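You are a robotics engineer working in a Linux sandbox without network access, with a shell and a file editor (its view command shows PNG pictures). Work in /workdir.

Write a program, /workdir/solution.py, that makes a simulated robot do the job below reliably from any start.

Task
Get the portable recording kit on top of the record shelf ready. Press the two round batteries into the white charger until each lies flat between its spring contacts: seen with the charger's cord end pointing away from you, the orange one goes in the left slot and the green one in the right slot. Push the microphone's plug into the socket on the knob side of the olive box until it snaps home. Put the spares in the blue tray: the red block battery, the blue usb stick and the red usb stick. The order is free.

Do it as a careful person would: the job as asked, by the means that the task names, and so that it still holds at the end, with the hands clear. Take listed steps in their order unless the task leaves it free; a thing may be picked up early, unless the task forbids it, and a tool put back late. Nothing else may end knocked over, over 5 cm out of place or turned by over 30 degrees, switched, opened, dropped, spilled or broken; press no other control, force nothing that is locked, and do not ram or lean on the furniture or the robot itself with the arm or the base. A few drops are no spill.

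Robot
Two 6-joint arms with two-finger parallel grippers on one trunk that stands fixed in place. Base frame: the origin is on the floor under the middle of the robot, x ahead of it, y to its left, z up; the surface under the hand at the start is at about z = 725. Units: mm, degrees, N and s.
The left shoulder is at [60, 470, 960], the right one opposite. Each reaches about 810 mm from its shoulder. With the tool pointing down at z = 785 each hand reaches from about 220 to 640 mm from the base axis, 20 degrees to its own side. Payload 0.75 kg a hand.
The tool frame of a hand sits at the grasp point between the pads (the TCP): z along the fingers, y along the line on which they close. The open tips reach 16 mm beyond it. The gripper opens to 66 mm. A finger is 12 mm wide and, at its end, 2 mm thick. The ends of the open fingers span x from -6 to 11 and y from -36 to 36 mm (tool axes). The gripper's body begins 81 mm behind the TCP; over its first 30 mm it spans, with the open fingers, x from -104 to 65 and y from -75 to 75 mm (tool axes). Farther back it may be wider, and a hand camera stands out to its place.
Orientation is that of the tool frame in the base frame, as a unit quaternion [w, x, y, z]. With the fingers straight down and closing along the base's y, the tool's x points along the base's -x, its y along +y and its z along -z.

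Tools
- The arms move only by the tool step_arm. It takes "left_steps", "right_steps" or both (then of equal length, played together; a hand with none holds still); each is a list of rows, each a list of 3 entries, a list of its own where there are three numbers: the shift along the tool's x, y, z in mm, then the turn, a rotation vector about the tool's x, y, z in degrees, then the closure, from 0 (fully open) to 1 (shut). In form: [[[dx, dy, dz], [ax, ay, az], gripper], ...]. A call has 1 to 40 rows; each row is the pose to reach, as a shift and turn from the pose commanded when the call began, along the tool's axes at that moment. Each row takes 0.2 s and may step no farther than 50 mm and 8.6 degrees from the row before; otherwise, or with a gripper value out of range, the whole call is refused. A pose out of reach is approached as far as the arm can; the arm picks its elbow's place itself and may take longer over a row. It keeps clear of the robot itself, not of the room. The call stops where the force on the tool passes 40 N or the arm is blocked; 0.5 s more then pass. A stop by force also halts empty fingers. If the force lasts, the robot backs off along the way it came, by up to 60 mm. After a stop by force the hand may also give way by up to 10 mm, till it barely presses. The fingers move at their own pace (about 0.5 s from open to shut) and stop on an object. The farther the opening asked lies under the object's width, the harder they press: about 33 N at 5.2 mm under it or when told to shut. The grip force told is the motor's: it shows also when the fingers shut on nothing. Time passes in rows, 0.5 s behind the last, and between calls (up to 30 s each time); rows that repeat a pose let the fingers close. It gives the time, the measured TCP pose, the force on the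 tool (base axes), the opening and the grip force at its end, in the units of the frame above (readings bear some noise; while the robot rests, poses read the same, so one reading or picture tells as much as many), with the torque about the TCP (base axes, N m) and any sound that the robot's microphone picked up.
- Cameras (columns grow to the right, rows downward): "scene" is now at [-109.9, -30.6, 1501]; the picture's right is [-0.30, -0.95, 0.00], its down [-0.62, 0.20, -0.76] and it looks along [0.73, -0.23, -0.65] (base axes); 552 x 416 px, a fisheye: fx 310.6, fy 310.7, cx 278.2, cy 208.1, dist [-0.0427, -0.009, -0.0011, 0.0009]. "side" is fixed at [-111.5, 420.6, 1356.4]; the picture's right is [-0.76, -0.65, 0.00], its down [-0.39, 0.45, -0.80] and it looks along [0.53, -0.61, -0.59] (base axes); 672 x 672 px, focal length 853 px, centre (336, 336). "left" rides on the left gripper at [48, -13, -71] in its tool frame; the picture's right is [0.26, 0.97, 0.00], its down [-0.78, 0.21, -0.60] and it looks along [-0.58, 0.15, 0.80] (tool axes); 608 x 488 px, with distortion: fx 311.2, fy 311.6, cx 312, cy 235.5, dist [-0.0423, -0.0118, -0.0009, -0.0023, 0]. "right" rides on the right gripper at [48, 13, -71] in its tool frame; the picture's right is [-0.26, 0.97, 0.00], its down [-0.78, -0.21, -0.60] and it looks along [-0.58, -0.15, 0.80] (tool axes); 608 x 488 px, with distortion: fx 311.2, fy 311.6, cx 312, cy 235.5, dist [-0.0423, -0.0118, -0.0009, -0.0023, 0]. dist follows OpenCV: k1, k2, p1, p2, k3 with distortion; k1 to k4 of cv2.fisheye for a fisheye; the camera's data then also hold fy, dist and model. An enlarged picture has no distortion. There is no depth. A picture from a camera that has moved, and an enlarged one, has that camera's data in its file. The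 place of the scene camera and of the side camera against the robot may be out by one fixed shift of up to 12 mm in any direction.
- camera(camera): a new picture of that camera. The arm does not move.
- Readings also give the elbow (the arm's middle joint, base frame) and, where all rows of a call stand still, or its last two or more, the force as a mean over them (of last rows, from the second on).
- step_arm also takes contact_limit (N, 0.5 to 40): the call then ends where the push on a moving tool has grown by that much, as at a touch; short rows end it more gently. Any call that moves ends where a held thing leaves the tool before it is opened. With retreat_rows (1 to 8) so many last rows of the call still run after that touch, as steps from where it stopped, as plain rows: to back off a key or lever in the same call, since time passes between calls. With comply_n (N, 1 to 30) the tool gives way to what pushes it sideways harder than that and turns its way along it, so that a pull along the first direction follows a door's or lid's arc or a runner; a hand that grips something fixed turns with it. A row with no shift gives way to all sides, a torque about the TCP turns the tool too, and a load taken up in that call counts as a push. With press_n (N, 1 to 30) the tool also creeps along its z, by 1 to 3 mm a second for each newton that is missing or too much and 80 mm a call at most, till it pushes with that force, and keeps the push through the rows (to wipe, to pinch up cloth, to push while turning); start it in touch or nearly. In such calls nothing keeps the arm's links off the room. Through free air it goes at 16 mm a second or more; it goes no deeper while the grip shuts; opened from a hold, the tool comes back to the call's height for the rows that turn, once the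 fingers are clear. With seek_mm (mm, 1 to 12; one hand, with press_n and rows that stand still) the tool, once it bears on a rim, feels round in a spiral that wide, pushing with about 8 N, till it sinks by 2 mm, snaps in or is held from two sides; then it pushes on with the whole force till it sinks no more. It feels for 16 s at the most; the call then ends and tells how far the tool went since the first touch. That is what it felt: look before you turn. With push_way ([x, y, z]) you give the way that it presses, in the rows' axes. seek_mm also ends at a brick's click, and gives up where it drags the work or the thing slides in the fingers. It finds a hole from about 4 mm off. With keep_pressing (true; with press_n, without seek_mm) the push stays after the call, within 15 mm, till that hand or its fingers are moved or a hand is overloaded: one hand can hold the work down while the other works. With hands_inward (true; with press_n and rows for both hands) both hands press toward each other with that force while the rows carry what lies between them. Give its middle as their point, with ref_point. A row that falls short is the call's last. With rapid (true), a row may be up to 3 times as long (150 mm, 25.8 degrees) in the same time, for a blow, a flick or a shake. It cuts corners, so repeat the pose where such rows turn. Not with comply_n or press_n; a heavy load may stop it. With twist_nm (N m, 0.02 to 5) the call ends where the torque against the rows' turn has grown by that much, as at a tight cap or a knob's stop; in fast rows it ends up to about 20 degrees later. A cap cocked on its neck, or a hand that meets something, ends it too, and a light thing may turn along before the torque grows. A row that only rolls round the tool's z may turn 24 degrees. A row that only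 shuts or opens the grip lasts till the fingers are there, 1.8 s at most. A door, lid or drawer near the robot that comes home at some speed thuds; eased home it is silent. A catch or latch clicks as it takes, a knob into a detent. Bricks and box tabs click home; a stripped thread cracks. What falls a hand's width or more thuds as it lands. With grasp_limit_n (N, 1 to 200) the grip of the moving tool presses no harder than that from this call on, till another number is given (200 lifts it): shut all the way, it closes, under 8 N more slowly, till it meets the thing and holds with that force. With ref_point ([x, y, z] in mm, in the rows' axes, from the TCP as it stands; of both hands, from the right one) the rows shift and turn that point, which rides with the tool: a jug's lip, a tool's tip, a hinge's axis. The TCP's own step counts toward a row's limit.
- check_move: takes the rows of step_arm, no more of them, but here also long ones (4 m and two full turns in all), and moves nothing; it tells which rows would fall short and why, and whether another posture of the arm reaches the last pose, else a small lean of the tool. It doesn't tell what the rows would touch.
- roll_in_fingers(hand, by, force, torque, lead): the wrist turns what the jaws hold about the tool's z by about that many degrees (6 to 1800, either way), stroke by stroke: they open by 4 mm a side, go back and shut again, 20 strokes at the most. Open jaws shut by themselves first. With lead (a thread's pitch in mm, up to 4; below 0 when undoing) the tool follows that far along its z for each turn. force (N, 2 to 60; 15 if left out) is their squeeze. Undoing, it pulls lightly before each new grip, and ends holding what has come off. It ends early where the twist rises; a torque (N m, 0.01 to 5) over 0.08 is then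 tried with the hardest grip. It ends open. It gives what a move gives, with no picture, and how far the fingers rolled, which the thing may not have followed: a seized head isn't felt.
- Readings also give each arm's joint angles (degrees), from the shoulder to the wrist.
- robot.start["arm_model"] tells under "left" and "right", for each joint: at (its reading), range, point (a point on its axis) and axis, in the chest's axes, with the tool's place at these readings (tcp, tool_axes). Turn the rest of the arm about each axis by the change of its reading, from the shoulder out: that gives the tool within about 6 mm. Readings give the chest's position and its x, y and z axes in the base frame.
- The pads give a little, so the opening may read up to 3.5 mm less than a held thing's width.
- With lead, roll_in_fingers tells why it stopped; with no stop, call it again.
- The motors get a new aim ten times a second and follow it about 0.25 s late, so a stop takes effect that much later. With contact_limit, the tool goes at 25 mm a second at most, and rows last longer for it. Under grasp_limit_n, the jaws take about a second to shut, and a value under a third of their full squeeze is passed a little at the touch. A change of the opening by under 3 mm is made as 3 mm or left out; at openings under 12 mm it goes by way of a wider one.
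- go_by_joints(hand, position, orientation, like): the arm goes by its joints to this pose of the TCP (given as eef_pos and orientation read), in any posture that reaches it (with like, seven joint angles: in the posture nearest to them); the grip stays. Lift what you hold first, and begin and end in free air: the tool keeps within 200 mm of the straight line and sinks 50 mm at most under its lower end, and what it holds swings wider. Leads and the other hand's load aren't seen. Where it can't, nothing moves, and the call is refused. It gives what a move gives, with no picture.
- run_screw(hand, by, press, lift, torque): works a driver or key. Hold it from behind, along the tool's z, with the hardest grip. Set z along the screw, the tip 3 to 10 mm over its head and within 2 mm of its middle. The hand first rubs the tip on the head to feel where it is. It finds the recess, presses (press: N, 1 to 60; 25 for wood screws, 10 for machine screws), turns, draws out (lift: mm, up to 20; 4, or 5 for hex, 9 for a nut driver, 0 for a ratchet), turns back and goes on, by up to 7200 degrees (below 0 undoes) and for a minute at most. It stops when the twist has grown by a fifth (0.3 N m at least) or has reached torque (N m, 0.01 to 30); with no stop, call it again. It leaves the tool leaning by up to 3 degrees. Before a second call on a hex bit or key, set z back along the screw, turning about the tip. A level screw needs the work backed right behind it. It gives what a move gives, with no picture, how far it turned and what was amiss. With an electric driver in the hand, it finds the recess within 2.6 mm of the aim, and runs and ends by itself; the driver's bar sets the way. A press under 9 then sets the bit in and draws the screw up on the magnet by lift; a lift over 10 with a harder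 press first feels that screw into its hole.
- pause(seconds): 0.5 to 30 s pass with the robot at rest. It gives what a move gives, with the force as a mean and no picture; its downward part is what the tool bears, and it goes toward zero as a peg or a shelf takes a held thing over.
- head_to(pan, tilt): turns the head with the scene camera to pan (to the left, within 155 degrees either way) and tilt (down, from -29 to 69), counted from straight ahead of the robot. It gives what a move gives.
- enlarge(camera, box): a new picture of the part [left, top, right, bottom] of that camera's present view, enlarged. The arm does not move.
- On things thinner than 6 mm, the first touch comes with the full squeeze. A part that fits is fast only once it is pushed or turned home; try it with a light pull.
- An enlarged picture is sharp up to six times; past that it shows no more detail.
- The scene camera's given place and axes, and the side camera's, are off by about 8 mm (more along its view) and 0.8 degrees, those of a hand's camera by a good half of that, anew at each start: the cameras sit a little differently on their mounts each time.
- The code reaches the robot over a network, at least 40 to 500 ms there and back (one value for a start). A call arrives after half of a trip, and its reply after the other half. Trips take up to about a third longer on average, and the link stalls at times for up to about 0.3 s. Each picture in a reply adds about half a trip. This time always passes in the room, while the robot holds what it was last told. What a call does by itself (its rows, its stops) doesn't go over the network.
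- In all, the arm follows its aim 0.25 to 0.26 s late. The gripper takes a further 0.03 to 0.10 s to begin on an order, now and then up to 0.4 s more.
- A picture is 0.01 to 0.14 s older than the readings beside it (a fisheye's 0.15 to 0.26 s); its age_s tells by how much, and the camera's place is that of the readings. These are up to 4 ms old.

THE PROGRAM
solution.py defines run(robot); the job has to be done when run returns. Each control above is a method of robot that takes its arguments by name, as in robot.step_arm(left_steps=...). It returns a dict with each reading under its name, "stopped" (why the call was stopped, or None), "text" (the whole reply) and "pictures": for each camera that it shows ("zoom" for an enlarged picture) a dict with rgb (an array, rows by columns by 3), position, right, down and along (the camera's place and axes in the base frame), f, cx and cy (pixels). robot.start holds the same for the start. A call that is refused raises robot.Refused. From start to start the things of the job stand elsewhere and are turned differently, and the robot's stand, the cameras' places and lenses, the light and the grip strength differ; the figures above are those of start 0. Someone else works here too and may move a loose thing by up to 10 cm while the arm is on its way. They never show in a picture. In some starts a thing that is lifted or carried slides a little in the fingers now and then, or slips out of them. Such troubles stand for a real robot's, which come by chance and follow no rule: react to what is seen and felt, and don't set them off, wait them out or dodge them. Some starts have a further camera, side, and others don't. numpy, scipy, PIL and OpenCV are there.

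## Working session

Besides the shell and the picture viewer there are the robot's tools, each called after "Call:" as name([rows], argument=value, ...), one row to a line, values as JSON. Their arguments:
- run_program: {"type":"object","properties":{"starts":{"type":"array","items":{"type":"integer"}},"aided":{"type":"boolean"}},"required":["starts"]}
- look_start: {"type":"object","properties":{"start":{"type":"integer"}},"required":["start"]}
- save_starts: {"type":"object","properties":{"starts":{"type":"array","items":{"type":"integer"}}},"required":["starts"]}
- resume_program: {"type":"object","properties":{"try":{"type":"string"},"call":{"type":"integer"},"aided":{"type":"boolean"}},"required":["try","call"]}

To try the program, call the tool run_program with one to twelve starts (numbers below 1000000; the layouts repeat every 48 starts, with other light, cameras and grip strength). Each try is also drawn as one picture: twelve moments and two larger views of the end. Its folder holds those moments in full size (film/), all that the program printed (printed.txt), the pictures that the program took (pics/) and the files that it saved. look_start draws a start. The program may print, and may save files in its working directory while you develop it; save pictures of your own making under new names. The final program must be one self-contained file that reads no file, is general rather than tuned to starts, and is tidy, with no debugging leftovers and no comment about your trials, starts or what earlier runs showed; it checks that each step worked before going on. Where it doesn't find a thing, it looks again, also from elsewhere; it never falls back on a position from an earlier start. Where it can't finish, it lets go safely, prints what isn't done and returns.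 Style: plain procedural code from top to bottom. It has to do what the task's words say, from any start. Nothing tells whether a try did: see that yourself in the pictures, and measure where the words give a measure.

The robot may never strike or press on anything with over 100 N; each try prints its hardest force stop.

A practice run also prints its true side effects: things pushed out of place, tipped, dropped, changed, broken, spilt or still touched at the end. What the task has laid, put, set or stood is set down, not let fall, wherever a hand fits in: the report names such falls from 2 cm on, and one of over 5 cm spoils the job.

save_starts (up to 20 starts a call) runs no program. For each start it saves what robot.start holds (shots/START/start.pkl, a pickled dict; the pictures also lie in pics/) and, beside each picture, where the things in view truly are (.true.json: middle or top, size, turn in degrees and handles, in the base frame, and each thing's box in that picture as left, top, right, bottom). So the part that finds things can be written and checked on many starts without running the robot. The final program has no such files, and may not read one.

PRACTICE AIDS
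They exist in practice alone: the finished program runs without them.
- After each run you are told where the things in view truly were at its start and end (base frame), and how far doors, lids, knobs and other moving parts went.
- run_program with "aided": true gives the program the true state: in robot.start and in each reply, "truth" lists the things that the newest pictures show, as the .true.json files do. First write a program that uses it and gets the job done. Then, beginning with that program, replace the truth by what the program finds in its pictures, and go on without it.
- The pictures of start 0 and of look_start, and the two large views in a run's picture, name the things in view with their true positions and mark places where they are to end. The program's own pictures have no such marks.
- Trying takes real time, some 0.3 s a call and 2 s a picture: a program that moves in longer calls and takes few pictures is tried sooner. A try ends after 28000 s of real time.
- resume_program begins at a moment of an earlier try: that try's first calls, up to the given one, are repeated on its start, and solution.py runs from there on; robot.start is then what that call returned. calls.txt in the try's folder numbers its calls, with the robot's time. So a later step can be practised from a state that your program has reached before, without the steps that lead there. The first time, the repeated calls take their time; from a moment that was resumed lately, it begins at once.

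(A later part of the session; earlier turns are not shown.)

View /workdir/runs/037_start14/film.png

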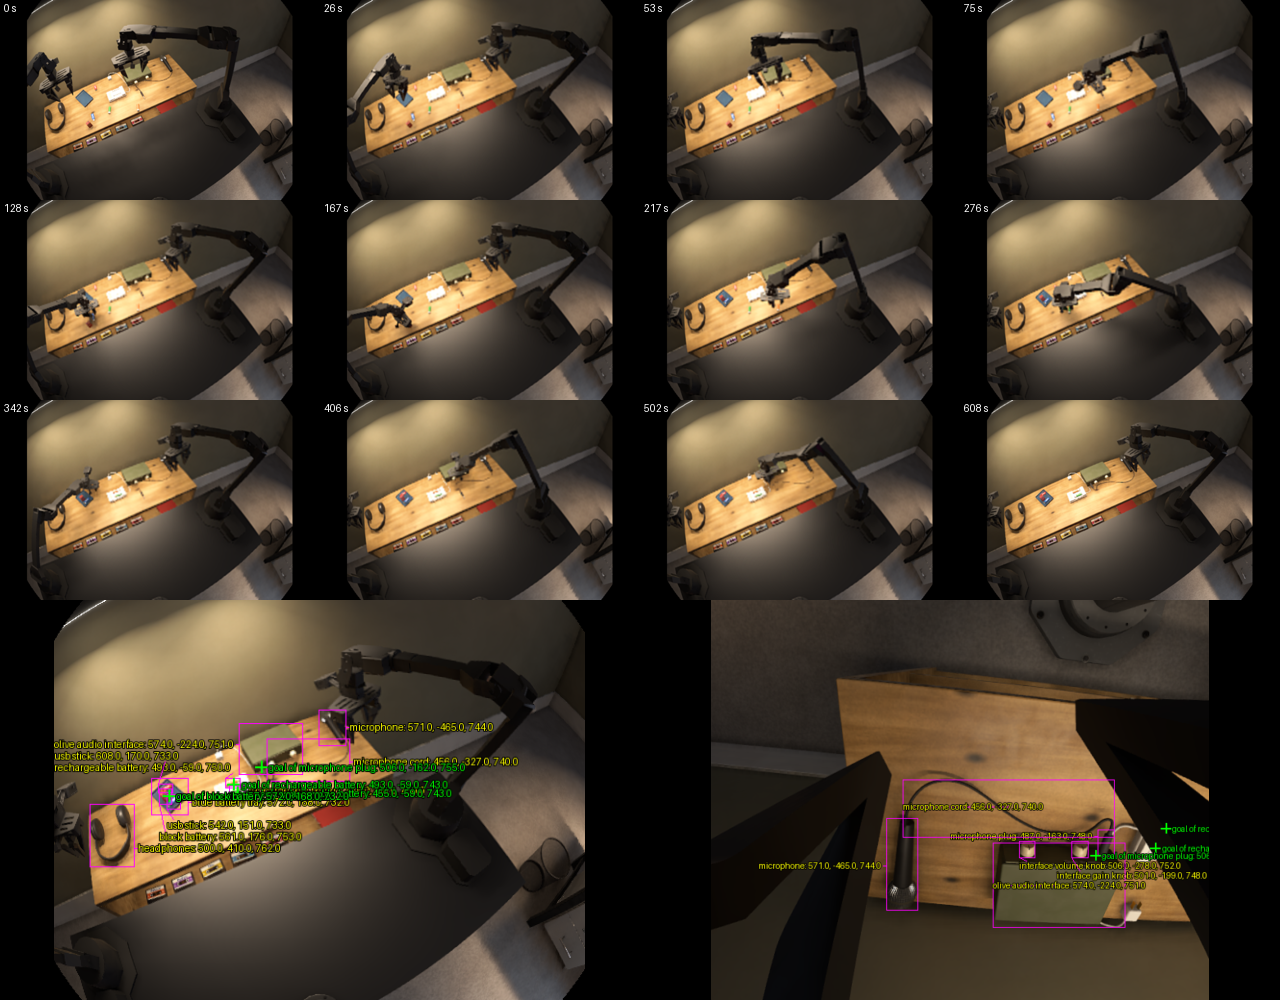

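```bash
cd /workdir && wc -l src/*.py && cat src/a_head.py src/b_arm.py
```

```text
   57 src/a_head.py
  243 src/b_arm.py
   60 src/c_cam.py
  178 src/d_cal.py
  244 src/e_see.py
  246 src/f_plan.py
  327 src/g_act.py
  118 src/h_plug.py
  157 src/i_run.py
 1630 total
"""Gets the recording kit ready: batteries into the charger, plug into the socket, spares into the tray.

The arms' readings are some degrees off, so the program first calibrates each arm and its camera on the
wood grain of the shelf. Things are then found by colour and fitted with their shapes, and every grasp,
placement and push is aimed from a close look and checked afterwards. Units: mm, degrees, N.
"""
from itertools import islice, product

import cv2
import numpy as np
from scipy.spatial.transform import Rotation

UP = np.array([0.0, 0.0, 1.0])
JOINTS = [0, 1, 3, 4, 5, 6]                    # the readings' third joint is a dummy


class Failed(Exception):
    """A step that did not work."""


# ---------------------------------------------------------------- geometry

def turn(vector):
    """Rotation matrix of a rotation vector in degrees."""
    return cv2.Rodrigues(np.radians(np.asarray(vector, float)))[0]


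def turn_of(matrix):
    return Rotation.from_matrix(matrix).as_rotvec(degrees=True)


def spin(yaw):
    return turn([0, 0, yaw])


def heading(vector):
    return np.degrees(np.arctan2(vector[1], vector[0]))


def wrap(angle, period=360):
    return (angle + period / 2) % period - period / 2


def unit(vector):
    return vector / np.linalg.norm(vector, axis=-1, keepdims=True)


def orthonormal(matrix):
    u, _, v = np.linalg.svd(matrix)
    return u @ v


def fingers_down(yaw, lean=0.0, roll=0.0):
    """Tool orientation whose camera looks towards `yaw`; `lean` swings the fingertips that way."""
    return spin(yaw) @ turn([roll, 0, 0]) @ turn([0, -lean, 0]) @ np.diag([-1.0, 1.0, -1.0])


# ---------------------------------------------------------------- arms

# Friction holds a joint still while its command stays within a band: the band's usual middle and its width.
BAND_MIDDLE = np.array([0.0, -1.3, -0.45, 0.0, 0.05, 0.0])
BAND_WIDTH = np.array([0.28, 2.0, 0.9, 0.4, 0.4, 0.4])
GIVE = 0.38                                    # degrees by which a joint gives under one N m
JOINT_LIMITS = np.array([[-150, -60, 28, -110, 14, -166], [150, 69, 160, 110, 120, 166]])


def make_arm(robot, name):
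    """The state of one arm. Its joint vectors are kept as read; adding `offset` gives the true ones."""
    start = robot.start
    model = start["arm_model"][name]
    chest, origin = np.array(start["chest axes"]).T, np.array(start["chest position"])
    arm = dict(robot=robot, name=name, side=1 if name == "left" else -1, grip=0.0, band=BAND_MIDDLE.copy(),
               rest=np.array(model["at"])[JOINTS], offset=np.zeros(6), load=None, parked=False, sounds="",
               points=np.array(model["point"])[JOINTS] @ chest.T + origin,
               axes=unit(np.array(model["axis"])[JOINTS] @ chest.T),
               tcp=chest @ model["tcp"] + origin, tool=orthonormal(chest @ np.array(model["tool_axes"]).T))
    place, axes = given_pose(start["pictures"][name])
    arm["given_mount"] = arm["mount"] = (arm["tool"].T @ (place - arm["tcp"]), arm["tool"].T @ axes)
    arm["command"], arm["adrift"] = arm["rest"].copy(), True
    take_readings(arm, start)
    return arm


def forward(arm, q):
    """TCP position, tool orientation and their Jacobian (per degree) at joint angles q."""
    rotation, shift, axes, points = np.eye(3), np.zeros(3), [], []
    for axis, point, angle in zip(arm["axes"], arm["points"], q - arm["rest"]):
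        axes.append(rotation @ axis)
        points.append(rotation @ point + shift)
        step = turn(axis * angle)
        shift = shift + rotation @ (point - step @ point)
        rotation = rotation @ step
    position = rotation @ arm["tcp"] + shift
    axes = np.array(axes)
    return position, rotation @ arm["tool"], np.r_[np.radians(np.cross(axes, position - points).T), axes.T]


def inverse(arm, position, rotation, q):
    """Joint angles near q that give the pose, or None."""
    weight = np.array([1, 1, 1, 3, 3, 3])
    for _ in range(30):
        now, facing, jacobian = forward(arm, q)
        error = np.r_[position - now, turn_of(rotation @ facing.T)] * weight
        if np.abs(error).max() < 0.01:
            return q
        jacobian = jacobian * weight[:, None]
        step = np.linalg.solve(jacobian.T @ jacobian + 0.002 * np.eye(6), jacobian.T @ error)
        q = q + step * min(1.0, 20 / np.abs(step).max())
    return None


def to_wrist(arm, position, rotation):
    """The line from the shoulder to the wrist of a tool pose."""
    return position - rotation[:, 2] * np.linalg.norm(arm["tcp"] - arm["points"][4]) - arm["points"][1]


def posture(arm, position, rotation, margin=0.0):
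    """Joint angles, as read, that truly bring the tool to a pose with the elbow up; None if out of reach."""
    wrist = to_wrist(arm, position, rotation)
    if np.linalg.norm(wrist) > 602:
        return None
    bearing = -arm["side"] * heading(wrist)
    roll = wrap(-arm["side"] * (heading(wrist) - heading(np.cross(rotation[:, 1], UP))))
    q = inverse(arm, position, rotation, np.array([bearing, 35, 70, 0, 70, roll]))
    if q is None:
        return None
    q = q - arm["offset"]
    q[5] = wrap(q[5])
    return q if np.all(q > JOINT_LIMITS[0] + margin) and np.all(q < JOINT_LIMITS[1] - margin) else None


def tool_pose(arm, q=None):
    """Where the tool truly is."""
    return forward(arm, (arm["q"] if q is None else q) + arm["offset"])[:2]


def take_readings(arm, reply):
    name = arm["name"]
    q = np.array(reply[name + "_joint angles"])[JOINTS]
    position, _, jacobian = forward(arm, q)
    # The position is read more finely than the joints are.
    fine = jacobian[:3].T @ np.linalg.solve(jacobian[:3] @ jacobian[:3].T + 10 * np.eye(3),
                                            reply[name + "_eef_pos"] - position)
    arm.update(q=q + fine, gap=reply[name + "_finger_gap"], sounds=arm["sounds"] + str(reply.get("heard") or ""))


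def send(arm, commands):
    """Runs the arm through commanded joint vectors; a step too long for one row is split."""
    origin, frame, _ = forward(arm, arm["command"])
    rows, last = [], arm["command"]
    for command in commands:
        (p0, r0, _), (p1, r1, _) = forward(arm, last), forward(arm, command)
        parts = int(max(np.linalg.norm(p1 - p0) / 46, np.linalg.norm(turn_of(r0.T @ r1)) / 8)) + 1
        rows += [last + (command - last) * part / parts for part in range(1, parts + 1)]
        last = command
    for first in range(0, len(rows), 40):
        steps = []
        for command in rows[first:first + 40]:
            position, rotation, _ = forward(arm, command)
            steps.append([(frame.T @ (position - origin)).tolist(), turn_of(frame.T @ rotation).tolist(), arm["grip"]])
        reply = arm["robot"].step_arm(**{arm["name"] + "_steps": steps})
        take_readings(arm, reply)
        arm["command"], origin, frame = command, position, rotation
        if reply["stopped"]:
            arm["command"], arm["band"], arm["adrift"] = arm["q"].copy(), BAND_MIDDLE.copy(), True
            break
    return reply


def learn_bands(arm, way):
    """A joint that has just moved sits at the edge of its friction band; any other one lies within it."""
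    lead = arm["command"] - arm["q"]
    band = np.where(way != 0, lead - way * BAND_WIDTH / 2,
                    np.clip(arm["band"], lead - BAND_WIDTH / 2, lead + BAND_WIDTH / 2))
    arm["band"] = np.clip(band, BAND_MIDDLE - 1.2, BAND_MIDDLE + 1.2)


def follow(arm, path, learn=True):
    """Takes the joints along a path, commanding each ahead by what its friction holds back."""
    command, reached, way, commands = arm["command"].copy(), arm["q"].copy(), np.zeros(6), []
    for q in path:
        moves = np.abs(q - reached) > 0.05
        way[moves] = np.sign(q - reached)[moves]
        reached[moves] = q[moves]
        command = np.where(moves, q + arm["band"] + way * BAND_WIDTH / 2, command)
        commands.append(command)
    reply = send(arm, commands + commands[-1:] * 2)
    if reply["stopped"]:
        raise Failed("the arm was stopped: " + str(reply["stopped"]))
    if learn:
        learn_bands(arm, way)


def point_jacobian(arm, point):
    """How a point of the tool frame moves with each joint, in mm per degree."""
    _, rotation, jacobian = forward(arm, arm["q"] + arm["offset"])
    return jacobian[:3] + np.radians(np.cross(jacobian[3:].T, rotation @ point).T)


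def nudge(arm, shift, point, learn=True):
    """Shifts a point of the tool by a few millimetres. The command doesn't turn: small turns come in jerks."""
    at_point = point_jacobian(arm, point)
    origin, frame, jacobian = forward(arm, arm["command"])
    per_mm = np.linalg.inv(jacobian)[:, :3]
    slack = np.clip(arm["command"] - arm["q"] - arm["band"], -BAND_WIDTH / 2, BAND_WIDTH / 2)
    step, before = np.zeros(3), arm["q"].copy()
    for _ in range(150):
        pull = slack + per_mm @ step
        miss = shift - at_point @ (pull - np.clip(pull, -BAND_WIDTH / 2, BAND_WIDTH / 2))
        if np.linalg.norm(miss) < 0.1:
            break
        step = step + 0.4 * miss
    command = inverse(arm, origin + step, frame, arm["command"])
    if command is None:
        raise Failed("a small move is out of reach")
    reply = send(arm, [command] * 3)
    if reply["stopped"]:
        raise Failed("the arm was stopped: " + str(reply["stopped"]))
    if learn:
        moved = arm["q"] - before
        learn_bands(arm, np.sign(moved) * (np.abs(moved) > 0.15))


def relax(arm):
    """Takes the push off whatever the hand touches."""
    arm["band"] = BAND_MIDDLE.copy()
    send(arm, [arm["q"] + BAND_MIDDLE] * 3)


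def bear(arm, point, force):
    """Pushes for a moment with a point of the tool. Each joint takes its share, so that the push goes straight."""
    lead = GIVE * np.degrees(point_jacobian(arm, point).T @ force) / 1000
    send(arm, [arm["command"] + lead * share for share in (0.3, 0.6, 0.85, 1, 1, 1)])
    relax(arm)


def gentle(count):
    """Shares of a way, from 0 to 1 in so many steps, that start and end gently."""
    shares = np.linspace(0, 1, count + 1)
    return shares - 0.3 * np.sin(2 * np.pi * shares) / (2 * np.pi)


def straight_path(arm, q, position, rotation, pace):
    """Joint path of a straight move that starts and ends gently; None if it leaves the arm's reach."""
    start, facing = tool_pose(arm, q)
    twist = turn_of(rotation @ facing.T)
    count = int(max(np.linalg.norm(position - start) / pace, np.linalg.norm(twist) / 6) * 1.3) + 1
    path = []
    for s in gentle(count)[1:]:
        q = inverse(arm, start + (position - start) * s, turn(twist * s) @ facing, q + arm["offset"])
        if q is None or q[2] < 19:
            return None
        q = q - arm["offset"]
        path.append(q)
    return path


def move(arm, position, rotation, pace, learn=True):
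    path = straight_path(arm, arm["q"], position, rotation, pace)
    if path is None:
        raise Failed("a straight move is out of reach")
    follow(arm, path, learn)


def anchor(arm):
    """Gives the arm an absolute command, so that the relative ones start from a known pose. In free air only."""
    command = arm["q"] + BAND_MIDDLE
    position, rotation, _ = forward(arm, command)
    x, y, z, w = Rotation.from_matrix(rotation).as_quat()
    take_readings(arm, arm["robot"].go_by_joints(hand=arm["name"], position=position.tolist(),
                                                 orientation=[w, x, y, z], like=np.insert(command, 2, 0).tolist()))
    arm["command"], arm["band"], arm["adrift"] = command, BAND_MIDDLE.copy(), False


def swing(arm, goal, floor):
    """Goes by the joints to a posture; on the way the TCP is kept above the height `floor`."""
    if goal is None:
        raise Failed("a pose is out of reach")
    if arm["adrift"]:
        anchor(arm)
    start = arm["q"]
    (p0, _), (p1, _) = tool_pose(arm), tool_pose(arm, goal)
    count = int(max(np.linalg.norm(p1 - p0) / 24, np.abs(goal - start).max() / 5.5)) + 2
    path = []
    for share in gentle(count)[1:]:
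        q = start + (goal - start) * share
        position, _, jacobian = forward(arm, q + arm["offset"])
        lift = max(0.0, min(floor, p0[2], p1[2]) - position[2]) / jacobian[2, 1]
        path.append(q + lift * np.array([0, 1, 0, 0, -1, 0]))
    follow(arm, path)


def set_gap(arm, gap):
    """Opens or shuts the fingers to a gap, with the arm at rest."""
    grip = float(np.clip(1 - gap / 66, 0, 1))
    if grip != arm["grip"]:
        arm["grip"] = grip
        send(arm, [arm["command"]] * 2)
```

```bash
cd /workdir && cat src/c_cam.py src/d_cal.py
```

```text
# ---------------------------------------------------------------- cameras

def given_pose(picture):
    return np.array(picture["position"], float), orthonormal(np.c_[picture["right"], picture["down"], picture["along"]])


def to_pixels(view, points):
    """Pixels (column, row) at which a view shows points of the base frame."""
    local = (points - view["place"]) @ view["axes"]
    depth = np.maximum(local[..., 2], 1e-3)
    x, y = local[..., 0] / depth, local[..., 1] / depth
    k1, k2, p1, p2, k3 = view["lens"]
    r2 = np.minimum(x * x + y * y, 2.2)
    k = 1 + r2 * (k1 + r2 * (k2 + r2 * k3))
    x, y = x * k + 2 * p1 * x * y + p2 * (r2 + 2 * x * x), y * k + p1 * (r2 + 2 * y * y) + 2 * p2 * x * y
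    return np.stack([x, y], -1) * view["focal"] + view["centre"]


def sample(image, pixels):
    pixels = np.clip(pixels, -5, 5000).astype(np.float32)
    return cv2.remap(image, pixels[..., 0], pixels[..., 1], cv2.INTER_LINEAR)


def place_view(view):
    """Sets a view's true camera pose from its joint angles and its arm's calibration."""
    arm = view["arm"]
    view["tcp"], view["tool"] = tool_pose(arm, view["q"])
    view["place"], view["axes"] = view["tcp"] + view["tool"] @ arm["mount"][0], view["tool"] @ arm["mount"][1]


def make_view(arm, picture):
    view = dict(arm=arm, rgb=picture["rgb"], gap=arm["gap"], lens=picture.get("dist", np.zeros(5)),
                focal=np.array([picture["f"], picture.get("fy", picture["f"])]),
                centre=np.array([picture["cx"], picture["cy"]]) - 0.5)
    if "wood" in arm:
        view["wood"] = arm["wood"]
    place, axes = given_pose(picture)
    tool = axes @ arm["given_mount"][1].T
    q = inverse(arm, place - tool @ arm["given_mount"][0], tool, arm["q"])
    view["q"] = arm["q"] if q is None else q
    place_view(view)
    return view


def look(arm):
    view = make_view(arm, arm["robot"].camera(camera=arm["name"])["pictures"][arm["name"]])
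    arm["view"] = view
    return view


def look_closer(arm, point, span):
    """An enlarged view round a point, `span` pixels of the plain picture wide."""
    plain = dict(arm["view"], q=arm["q"])
    place_view(plain)
    half = np.array([span / 2, span * 0.4])
    middle = np.clip(to_pixels(plain, point), half, plain["rgb"].shape[1::-1] - half)
    box = [int(value) for value in np.r_[middle - half, middle + half]]
    return make_view(arm, arm["robot"].enlarge(camera=arm["name"], box=box)["pictures"]["zoom"])


# ---------------------------------------------------------------- calibration on the wood grain

MAP_CORNER = np.array([200.0, -480.0])         # the grain is compared on a 1 mm grid that starts here
MAP_SIZE = (500, 900)
SHELF = 725.0                                  # rough height of the shelf; the calibration refines it
# Survey poses of the left arm, mirrored for the right one: x, y, z, yaw, lean, roll.
SURVEY = [(300, 130, 1000, 0, -22, 0), (340, 200, 880, 45, -15, -10), (390, 120, 850, 85, 0, 12),
          (360, 80, 900, 30, -22, 12), (370, 150, 840, -10, 8, -14), (380, 130, 960, -45, -20, 0),
          (390, 190, 840, -90, -15, 12), (430, 130, 860, -135, 5, -10), (440, 150, 900, -175, -10, 10),
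          (400, 200, 900, -100, 15, -8), (360, 230, 960, -20, -25, 0)]


def chroma(view):
    """Log colour ratios (red to green, green to blue) and brightness of a view, and those of its wood."""
    if "warm" not in view:
        rgb = cv2.GaussianBlur(view["rgb"].astype(np.float32), (0, 0), 0.8) + 6
        view["warm"], view["yellow"] = np.log(rgb[..., 0] / rgb[..., 1]), np.log(rgb[..., 1] / rgb[..., 2])
        view["light"] = rgb.max(-1)
    if "wood" not in view:
        wood = (np.abs(view["warm"] - 0.33) < 0.22) & (np.abs(view["yellow"] - 0.58) < 0.32) & (view["light"] > 70)
        view["wood"] = (np.array([np.median(view[key][wood]) for key in ("warm", "yellow", "light")])
                        if wood.sum() > 2000 else np.array([0.28, 0.48, 160.0]))
    return view["warm"] - view["wood"][0], view["yellow"] - view["wood"][1], view["light"] / view["wood"][2]


def bare_wood(view):
    """Mask of the pixels that show nothing but the shelf."""
    warm, yellow, light = chroma(view)
    level = cv2.GaussianBlur(np.log(light), (0, 0), 0.7)
    edge = np.hypot(cv2.Sobel(level, cv2.CV_32F, 1, 0), cv2.Sobel(level, cv2.CV_32F, 0, 1)) / 8
    mask = (np.abs(warm) < 0.12) & (np.abs(yellow) < 0.25) & (light > 0.4) & (edge < 0.035)
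    mask = cv2.morphologyEx(mask.astype(np.uint8), cv2.MORPH_OPEN, np.ones((9, 9), np.uint8))
    return cv2.erode(mask, np.ones((5, 5), np.uint8), borderType=cv2.BORDER_CONSTANT, borderValue=0)


def grain_map(view, height):
    """The grain that a view shows, laid on the map's grid and evened in contrast, and where it is valid."""
    grid = np.stack(np.broadcast_arrays(MAP_CORNER[0] + np.arange(MAP_SIZE[0])[None, :],
                                        MAP_CORNER[1] + np.arange(MAP_SIZE[1])[:, None], height), -1)
    pixels = to_pixels(view, grid)
    distance, above = np.linalg.norm(grid - view["place"], axis=-1), view["place"][2] - height
    valid = ((sample(bare_wood(view).astype(np.float32), pixels) > 0.99) & (distance ** 2 / above < 650)
             & ((grid - view["place"]) @ view["axes"][:, 2] > 0.55 * distance)).astype(np.float32)
    level = np.log(view["rgb"][..., :2].sum(-1, dtype=np.float32) + 5)
    level = sample(cv2.GaussianBlur(level, (0, 0), float(np.clip(130 / above, 0.3, 2))), pixels)

    def blur(image, across, along):
        return (cv2.GaussianBlur(image * valid, (0, 0), across, sigmaY=along)
                / (cv2.GaussianBlur(valid, (0, 0), across, sigmaY=along) + 1e-6))

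    grain = blur(level, 1.2, 1.2) - blur(level, 4, 4)
    grain = grain - 0.6 * blur(grain, 0.3, 8)          # long streaks say little about a shift along them
    return grain / np.sqrt(blur(grain * grain, 5, 5) + 1e-6) * valid, valid


def match_grain(first, second, reach):
    """Pairs of map points (x, y, x, y) at which two grain maps show the same patch."""
    half, pairs = 16, []
    cover = cv2.blur(first[1], (2 * half + 1,) * 2) * cv2.dilate(cv2.blur(second[1], (2 * half + 1,) * 2),
                                                                 np.ones((reach, reach), np.uint8))
    rim = half + reach
    for row, column in np.argwhere(cover[rim:-rim:20, rim:-rim:20] > 0.6) * 20 + rim:
        patch = first[0][row - half:row + half + 1, column - half:column + half + 1]
        field = second[0][row - rim:row + rim + 1, column - rim:column + rim + 1]
        score = cv2.matchTemplate(field, patch, cv2.TM_CCORR) / (patch * patch).sum()
        j, i = np.unravel_index(score.argmax(), score.shape)
        if 0 < i < 2 * reach and 0 < j < 2 * reach and score[j, i] > 0.3:
            shift = [i - reach + peak_offset(*score[j, i - 1:i + 2]), j - reach + peak_offset(*score[j - 1:j + 2, i])]
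            pairs.append([column, row, column + shift[0], row + shift[1]])
    if len(pairs) >= 10:
        pairs = np.array(pairs) + np.tile(MAP_CORNER, 2)
        _, agree = cv2.findHomography(pairs[:, :2], pairs[:, 2:], cv2.RANSAC, 1.2)
        if agree is not None and agree.sum() >= max(10, 0.25 * len(pairs)):
            return pairs[agree.ravel() > 0]
    return np.zeros((0, 4))


def peak_offset(before, top, after):
    return 0.5 * (before - after) / np.minimum(before - 2 * top + after, -1e-9)


def ground_points(place, axes, rays, height):
    """Where rays of a camera meet the shelf, and the derivatives by its shift, its turn and the height."""
    rays = rays @ axes.T
    reach = rays * ((height - place[2]) / rays[:, 2])[:, None]
    slope = rays[:, :2, None] / rays[:, 2, None, None]
    by_shift = np.eye(3)[None, :2] - slope * UP
    by_turn = np.radians(np.cross(reach[:, None, :], by_shift))
    return (place + reach)[:, :2], np.concatenate([by_shift, by_turn], 2), slope


def adjust(arms, views, links, height):
    """Fits the joint offsets, the camera mounts and the shelf's height to the matched grain.

    Unknowns: 12 for each arm, the height, and a small error of its own for each view.
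    """
    spread = np.r_[np.tile([0.8, 0.6, 0.6, 2.5, 2.5, 2.5, 5, 5, 5, 0.4, 0.4, 0.4], 2), 10,
                   np.tile([0.3, 0.3, 0.3, 0.05, 0.05, 0.05], len(views))]
    x = np.zeros(len(spread))
    for k, arm in enumerate(arms):
        x[12 * k:12 * k + 12] = np.r_[arm["offset"], arm["mount"][0] - arm["given_mount"][0],
                                      turn_of(arm["mount"][1] @ arm["given_mount"][1].T)]
    x[24] = height - SHELF
    for tolerance in (20, 8, 3, 1, 0.6, 0.6, 0.6):
        height, cameras = SHELF + x[24], []
        for n, view in enumerate(views):
            first, own = 12 * (view["arm"] is arms[1]), slice(25 + 6 * n, 31 + 6 * n)
            jacobian = forward(view["arm"], view["q"] + view["arm"]["offset"])[2]
            chain = np.zeros((6, len(x)))
            chain[:, first:first + 6] = jacobian
            chain[:3, first:first + 6] += np.radians(np.cross(jacobian[3:].T, view["place"] - view["tcp"]).T)
            chain[:3, first + 6:first + 9] = chain[3:, first + 9:first + 12] = view["tool"]
            chain[:, own] = np.eye(6)
            cameras.append((view["place"] + x[own][:3], turn(x[own][3:]) @ view["axes"], chain))
        normal, gradient, misses = np.diag(spread ** -2.0), x / spread ** 2, []
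        for i, j, rays_i, rays_j in links:
            a, by_a, slope_a = ground_points(*cameras[i][:2], rays_i, height)
            b, by_b, slope_b = ground_points(*cameras[j][:2], rays_j, height)
            miss = a - b
            local = np.concatenate([by_a, -by_b, slope_a - slope_b], 2)
            # Misses count as angles; else they would shrink with the cameras' height.
            above = cameras[i][0][2] + cameras[j][0][2] - 2 * height
            local[:, :, [2, 8, 12]] -= miss[:, :, None] / above * [1, 1, -2]
            weight = 4 / (1 + (miss * miss).sum(1) / tolerance ** 2)
            chain = np.r_[cameras[i][2], cameras[j][2], np.eye(len(x))[24:25]]
            normal += chain.T @ np.einsum("n,nki,nkj->ij", weight, local, local) @ chain
            gradient += chain.T @ np.einsum("n,nki,nk->i", weight, local, miss)
            misses.append(np.linalg.norm(miss, axis=1))
        x -= np.linalg.solve(normal, gradient)
        for arm, part in zip(arms, x[:24].reshape(2, 12)):
            arm["offset"] = part[:6].copy()
            arm["mount"] = (arm["given_mount"][0] + part[6:9], turn(part[9:]) @ arm["given_mount"][1])
        for view in views:
            place_view(view)
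    return SHELF + x[24], np.median(np.concatenate(misses))


def calibrate(arms, views):
    """Calibrates both arms from their views of the shelf and returns the shelf's height."""
    height = SHELF
    for reach in (36, 12, 4):
        maps, links = [grain_map(view, height) for view in views], []
        for j, second in enumerate(views):
            for i, first in enumerate(views[:j]):
                if (reach > 20 and j - i > 3) or (maps[i][1] * maps[j][1]).sum() < 5000:
                    continue
                pairs = match_grain(maps[i], maps[j], reach)
                if len(pairs):
                    points = np.insert(pairs, [2, 4], height, axis=1)
                    links.append((i, j, (points[:, :3] - first["place"]) @ first["axes"],
                                  (points[:, 3:] - second["place"]) @ second["axes"]))
        if len(links) < len(views) / 2:
            raise Failed("too little of the shelf's grain was matched to calibrate the arms")
        height, miss = adjust(arms, views, links, height)
        print(f"calibration: {len(links)} pairs of views agree within {miss:.2f} mm")
    return height


def park(arm):
    swing(arm, posture(arm, np.array([300.0, 380 * arm["side"], 980]), fingers_down(-20 * arm["side"], -10)), 900)
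    arm["parked"] = True


def survey(arms, shift):
    """Both arms look the shelf over from many sides."""
    views = []
    park(arms[1])
    for arm in arms:
        side = arm["side"]
        for x, y, z, yaw, lean, roll in SURVEY:
            position = (np.array([x, y, z]) + shift) * [1, side, 1]
            swing(arm, posture(arm, position, fingers_down(yaw * side, lean, roll * side)), 900)
            views.append(look(arm))
        arm["wood"] = np.median([chroma(view) and view["wood"] for view in views[-len(SURVEY):]], axis=0)
        park(arm)
    return views
```

```bash
cd /workdir && cat src/e_see.py
```

```text
# ---------------------------------------------------------------- shapes

def slab(x0, x1, y0, y1, z0, z1):
    return np.array([[x, y, z] for x in (x0, x1) for y in (y0, y1) for z in (z0, z1)], float)


def rounded(length, width, radius, *heights):
    """Corner points of an upright prism whose outline is a rectangle with round corners."""
    angles = np.radians((np.arange(4)[:, None] * 90 + [1, 30, 60, 89]).ravel())
    way = np.c_[np.cos(angles), np.sin(angles)]
    rim = np.sign(way) * [length / 2 - radius, width / 2 - radius] + radius * way
    return np.concatenate([np.insert(rim, 2, height, axis=1) for height in heights])


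def rod(x0, x1, radius, sides=16):
    angles = 2 * np.pi * np.arange(sides) / sides
    return np.array([[x, radius * np.sin(angle), radius * np.cos(angle)] for x in (x0, x1) for angle in angles])


def finger(gap, side):
    """Corner points of a finger's tapered end and of its root, in the tool frame."""
    tip, waist = slab(-0.5, 9.5, 0, 2, 16, 16), slab(-19, 17.5, 5.5, 21.5, -34, -34)
    root = np.r_[waist, slab(-23, 25, 6.5, 25, -41, -41), slab(-23, 31, 7.5, 28, -66, -50)]
    return [(points + [0, gap / 2, 0]) * [1, side, 1] for points in (np.r_[tip, waist], root)]


def model(name, size, seed, parts):
    """A kind of thing: its size, how to spot it (cue, height, least width) and its convex parts (cue, points)."""
    return dict(name=name, size=np.array(size, float), seed=seed, parts=parts)


def round_battery(colour):
    return [model(colour + " battery", (50, 14, 14), (colour, 0, 5),
                  [(colour, ("sleeve", -24.8, 12.5, 7.1)), ("grey", ("sleeve", 12.5, 23, 7.1))])]


def plain_box(name, colour, sizes):
    return [model(name, size, (colour, size[2] / 2 - 1, 5), [(colour, rounded(*size[:2], 2, -size[2] / 2, size[2] / 2))])
            for size in sizes]


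def charger_tops():
    """The charger's upper faces. Its x points to the cord end."""
    faces = [(33.5, 54.5, -35.3, 35.3, 14.5), (-55.3, -20, -35.3, 35.3, 11.5), (-20, 33.5, -10.2, 10.2, 7.5),
             (-20, 33.5, 26.8, 35.4, 7.5), (-20, 33.5, -35.4, -26.8, 7.5)]
    return [("lighter", slab(*face, face[-1])) for face in faces] + [("darker", slab(-46.2, -31.2, -26, 26, 11.5, 11.5))]


# Each thing's own frame has x along its length and z up; a thing that can lie in several ways has several models.
MODELS = {
    "orange battery": round_battery("orange"),
    "green battery": round_battery("green"),
    "blue usb stick": plain_box("blue usb stick", "royal", [(41.5, 17.5, 8), (41.5, 8, 17.5)]),
    "red usb stick": plain_box("red usb stick", "red", [(41.5, 17.5, 8), (41.5, 8, 17.5)]),
    "block battery": plain_box("block battery", "red", [(26, 17.5, 45), (45, 26, 17.5), (45, 17.5, 26)]),
    "tray": [model("tray", (130, 85, 14), ("blue", 4, 30), [("cool", rounded(129.5, 84.5, 6, -7, 7))])],
    "charger": [model("charger", (116, 76, 29), ("white", 10, 30), charger_tops())],
    "box": [model("box", (178, 124, 52), ("olive", 26, 50), [("olive", rounded(176, 122, 3, 26.5, 21))])],
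    "plug": [model("plug", (36, 12, 12), ("black", 0, 7), [("grey", rod(-18, 17, 5.9)), ("grey", rod(20, 43.5, 2.8))])],
}
SOCKET_MODEL = model("socket", (2, 12, 12), None, [("darker", rod(0, 0, 3)), ("lighter", rod(0, 1.8, 5.9, 6))])

# A colour is where all of its margins are positive; warm, yellow and light are measured against the wood.
COLOURS = {
    "orange": lambda warm, yellow, light: (warm - 0.2, yellow - warm + 0.05),
    "red": lambda warm, yellow, light: (warm - 0.5 * yellow - 0.24, warm - yellow - 0.1),
    "green": lambda warm, yellow, light: (-warm - 0.45, yellow + 0.3),
    "blue": lambda warm, yellow, light: (-warm - 0.6 * yellow - 0.56, -yellow - 0.4, light - 0.15),
    "royal": lambda warm, yellow, light: (0.6 * warm - yellow - 0.42, -warm - 0.22, light - 0.2),
    "cool": lambda warm, yellow, light: (-warm - 0.6 * yellow - 0.3,),
    "bare": lambda warm, yellow, light: (0.13 - np.abs(warm), 0.25 - np.abs(yellow), light - 0.35),
    "olive": lambda warm, yellow, light: (-warm - 0.14, warm + 0.5, yellow + 0.26, (light - 0.36) / 2),
    "grey": lambda warm, yellow, light: (-warm - 0.6 * yellow - 0.2, warm + 0.42, -yellow - 0.12),
    "white": lambda warm, yellow, light: (-yellow - 0.24, warm + 0.42, yellow + 0.58, light - 0.6),
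    "black": lambda warm, yellow, light: (-warm - 0.6 * yellow - 0.2, warm + 0.42, -yellow - 0.12, 0.55 - light),
}


def cue_image(view, cue):
    """How well each pixel fits a cue: from -1 to 1 for a colour, else a measure of its brightness."""
    if cue not in view:
        if cue in COLOURS:
            view[cue] = np.clip(np.min(COLOURS[cue](*chroma(view)), axis=0) / 0.08, -1, 1).astype(np.float32)
        else:
            level = 5 * np.log(view["rgb"][..., 2].astype(np.float32) + 10)
            view[cue] = cv2.GaussianBlur(level if cue == "lighter" else -level, (0, 0), 0.6)
    return view[cue]


def in_sight(view):
    """Mask of the pixels that the fingers leave free."""
    if "free" not in view:
        hidden = np.zeros(view["rgb"].shape[:2], np.uint8)
        for points in finger(view["gap"], 1) + finger(view["gap"], -1):
            local = (points @ view["tool"].T + view["tcp"] - view["place"]) @ view["axes"]
            local[:, 2] = np.maximum(local[:, 2], 3)
            pixels = to_pixels(view, rim_points(view, local @ view["axes"].T + view["place"], 2)[0])
            cv2.fillPoly(hidden, [np.clip(pixels, -9000, 9000).astype(np.int32)], 1)
        margin = 2 * int(view["focal"][0] / 100) + 1
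        view["free"] = 1 - cv2.dilate(hidden, np.ones((margin, margin), np.uint8)).astype(np.float32)
    return view["free"]


def rim_points(view, points, spacing, ordered=False):
    """Evenly spaced points round the outline of a convex part, as a view sees it, and their directions."""
    local = (points - view["place"]) @ view["axes"]
    flat = (local[:, :2] / np.maximum(local[:, 2:], 1)).astype(np.float32)
    if not ordered:
        points = points[cv2.convexHull(flat, returnPoints=False).ravel()]
    elif cv2.contourArea(flat, True) < 0:
        points = points[::-1]
    sides = np.roll(points, -1, axis=0) - points
    lengths = np.linalg.norm(sides, axis=1) + 1e-9
    ends = np.cumsum(lengths)
    marks = np.arange(spacing / 2, ends[-1], spacing)
    side = np.searchsorted(ends, marks)
    way = sides[side] / lengths[side, None]
    return points[side] + way * (marks - ends[side] + lengths[side])[:, None], way


def part_outline(view, thing, shape, spacing):
    """Outline of one part of a thing. A sleeve shows only its side that faces the camera, and no ends."""
    if isinstance(shape, tuple):
        _, x0, x1, radius = shape
        _, y, z = (view["place"] - thing["position"]) @ thing["rotation"]
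        angles = np.arctan2(z, y) + np.linspace(-1, 1, 9) * np.arccos(min(radius / np.hypot(y, z), 1))
        arc = radius * np.c_[np.cos(angles), np.sin(angles)]
        shape = np.r_[np.insert(arc, 0, x0, axis=1), np.insert(arc[::-1], 0, x1, axis=1)]
        return rim_points(view, shape @ thing["rotation"].T + thing["position"], spacing, ordered=True)
    return rim_points(view, shape @ thing["rotation"].T + thing["position"], spacing)


# ---------------------------------------------------------------- finding things

def edges_near(view, thing, reach):
    """Looks across a thing's outline for its edges, within `reach` mm.

    For each outline point in sight: the point, its outward normal, how far out the edge lies, and its strength.
    """
    found = []
    for cue, shape in thing["parts"]:
        points, way = part_outline(view, thing, shape, np.clip(thing["size"].max() / 40, 1, 3))
        pixels = to_pixels(view, points)
        normals = np.cross(way, points - view["place"])
        normals = unit(normals)
        outward = to_pixels(view, points + normals) - pixels
        ahead = unit(points - view["place"]) @ view["axes"][:, 2] > 0.58
        seen = ahead & (sample(in_sight(view), pixels[None])[0] > 0.99)
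        if seen.sum() < 3:
            continue
        points, normals, pixels, outward = points[seen], normals[seen], pixels[seen], outward[seen]
        step = max(reach / 10, 0.5 / np.median(np.linalg.norm(outward, axis=1)))
        count = max(int(reach / step), 2)
        track = pixels[:, None] + outward[:, None] * (np.arange(-count - 4, count + 5) * step)[:, None]
        profile, free = sample(cue_image(view, cue), track), sample(in_sight(view), track) > 0.99
        kernel = np.array([[1, 2, 3, 3, 0, -3, -3, -2, -1]], np.float32) / 18
        strength = cv2.filter2D(profile, -1, kernel) * cv2.erode(free.astype(np.uint8), np.ones((1, 9), np.uint8))
        strength = strength[:, 3:-3]
        best = (np.minimum(strength, 1 + 0.1 * strength) * (1 - 0.4 * np.linspace(-1, 1, 2 * count + 3) ** 2))[:, 1:-1].argmax(1) + 1
        around = np.take_along_axis(strength, best[:, None] + [-1, 0, 1], 1)
        offsets = (best - count - 1 + np.clip(peak_offset(*around.T), -1, 1)) * step
        found.append(np.c_[points, normals, offsets, np.clip(around[:, 1] * 2, 0, 1), np.full(len(points), step)])
    return found


# How freely a fit may shift and turn a thing: one that rests level, and one that lies on something else.
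LEVEL = (30, 30, 0.01, 0.01, 0.01, 40)
LOOSE = (30, 30, 6, 1, 10, 40)


def fit(views, thing, reaches=(5, 2.5, 1.5), freedom=LEVEL, frame=np.eye(3)):
    """The thing, shifted and turned until its outline lies on the edges in the views, with the fit's score."""
    thing, spread, total = dict(thing), np.array(freedom, float), np.zeros(6)
    for reach in reaches:
        edges = np.concatenate([np.zeros((0, 9))] + [edges for view in views for edges in edges_near(view, thing, reach)])
        points, normals, offsets, strength, step = edges[:, :3], edges[:, 3:6], *edges[:, 6:].T
        rows = np.c_[normals @ frame, np.radians(np.cross(points - thing["position"], normals)) @ frame]
        change = np.zeros(6)
        for tolerance in (reach, reach / 2, reach / 4, reach / 5):
            weight = strength ** 2 / (1 + ((offsets - rows @ change) / np.maximum(tolerance, step)) ** 2) ** 2
            weight = weight / (1 + 4 * step) ** 2
            change = np.linalg.solve(rows.T * weight @ rows + np.diag(spread ** -2),
                                     rows.T @ (weight * offsets) - total / spread ** 2)
        total += change
        thing["position"] = thing["position"] + frame @ change[:3]
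        thing["rotation"] = turn(frame @ change[3:]) @ thing["rotation"]
    agree = (np.abs(offsets - rows @ change) < 0.7 + step) & (strength > 0.3)
    thing["score"] = agree.sum() / (len(agree) + 10)
    # How far the place could still be off, given the edges that were found.
    known = rows[agree].T @ rows[agree] + np.diag(spread ** -2)
    thing["doubt"] = np.sqrt(np.trace(np.linalg.inv(known)[:3, :3]))
    return thing


def top_view(views, cue, height):
    """Mask, on a 2 mm grid at a height, of the places that most views show in a colour."""
    grid = np.stack(np.broadcast_arrays(MAP_CORNER[0] + np.arange(0, MAP_SIZE[0], 2)[None, :],
                                        MAP_CORNER[1] + np.arange(0, MAP_SIZE[1], 2)[:, None], height), -1)
    votes = np.zeros(grid.shape[:2])
    for view in views:
        rays = unit(grid - view["place"])
        pixels = to_pixels(view, grid)
        weight = (rays @ view["axes"][:, 2] > 0.58) * np.maximum(-rays[..., 2] - 0.4, 0) ** 2
        votes += weight * sample(in_sight(view), pixels) * sample(cue_image(view, cue), pixels)
    return (votes > 0).astype(np.uint8)


def spot(views, kind, shelf):
    """Rough poses at which the views may show a thing of some kind."""
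    cue, height, width = kind["seed"]
    length, breadth, tall = kind["size"]
    mask = top_view(views, cue, shelf + tall / 2 + height)
    mask = cv2.morphologyEx(mask, cv2.MORPH_CLOSE, np.ones((3 if width < 10 else 9,) * 2, np.uint8)) if cue != "black" else mask
    disc = cv2.getStructuringElement(cv2.MORPH_ELLIPSE, (width // 4 * 2 + 1,) * 2)
    poses = []
    for contour in cv2.findContours(cv2.morphologyEx(mask, cv2.MORPH_OPEN, disc), cv2.RETR_EXTERNAL, cv2.CHAIN_APPROX_NONE)[0]:
        middle, sides, angle = cv2.minAreaRect(contour)
        sides = 2 * np.array(sides) + 2
        if 0.5 * length < sides.max() < 1.4 * length + tall and 0.4 * breadth < sides.min() < 1.4 * breadth + tall:
            angle += 90 * (sides[1] > sides[0])
            turns = (0, 45, 90, 135) if tall > length else (0, 180) if len(kind["parts"]) > 1 else (0,)
            poses += [(np.r_[MAP_CORNER + 2 * np.array(middle), shelf + tall / 2], spin(angle + more)) for more in turns]
    return poses


def locate(views, name, shelf, freedom=LEVEL):
    """All fits of a named thing in the views, the best one first."""
    fits = []
    for kind in MODELS[name]:
        for position, rotation in spot(views, kind, shelf):
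            nearest = sorted(views, key=lambda view: -sight(view, position))[:4]
            fits.append(fit(nearest, dict(kind, position=position, rotation=rotation),
                            (12, 9, 6, 4, 2.5, 1.5), freedom, rotation))
    return sorted(fits, key=lambda thing: -thing["score"])


def sight(view, position):
    """How good a view of a place is: near, from above and not hidden."""
    ray = position - view["place"]
    around = to_pixels(view, position + slab(-25, 25, -25, 25, 0, 0))
    free = sample(in_sight(view), around[None]).mean() * (unit(ray) @ view["axes"][:, 2] > 0.65)
    return free ** 2 * unit(ray)[2] ** 2 / np.linalg.norm(ray)
```

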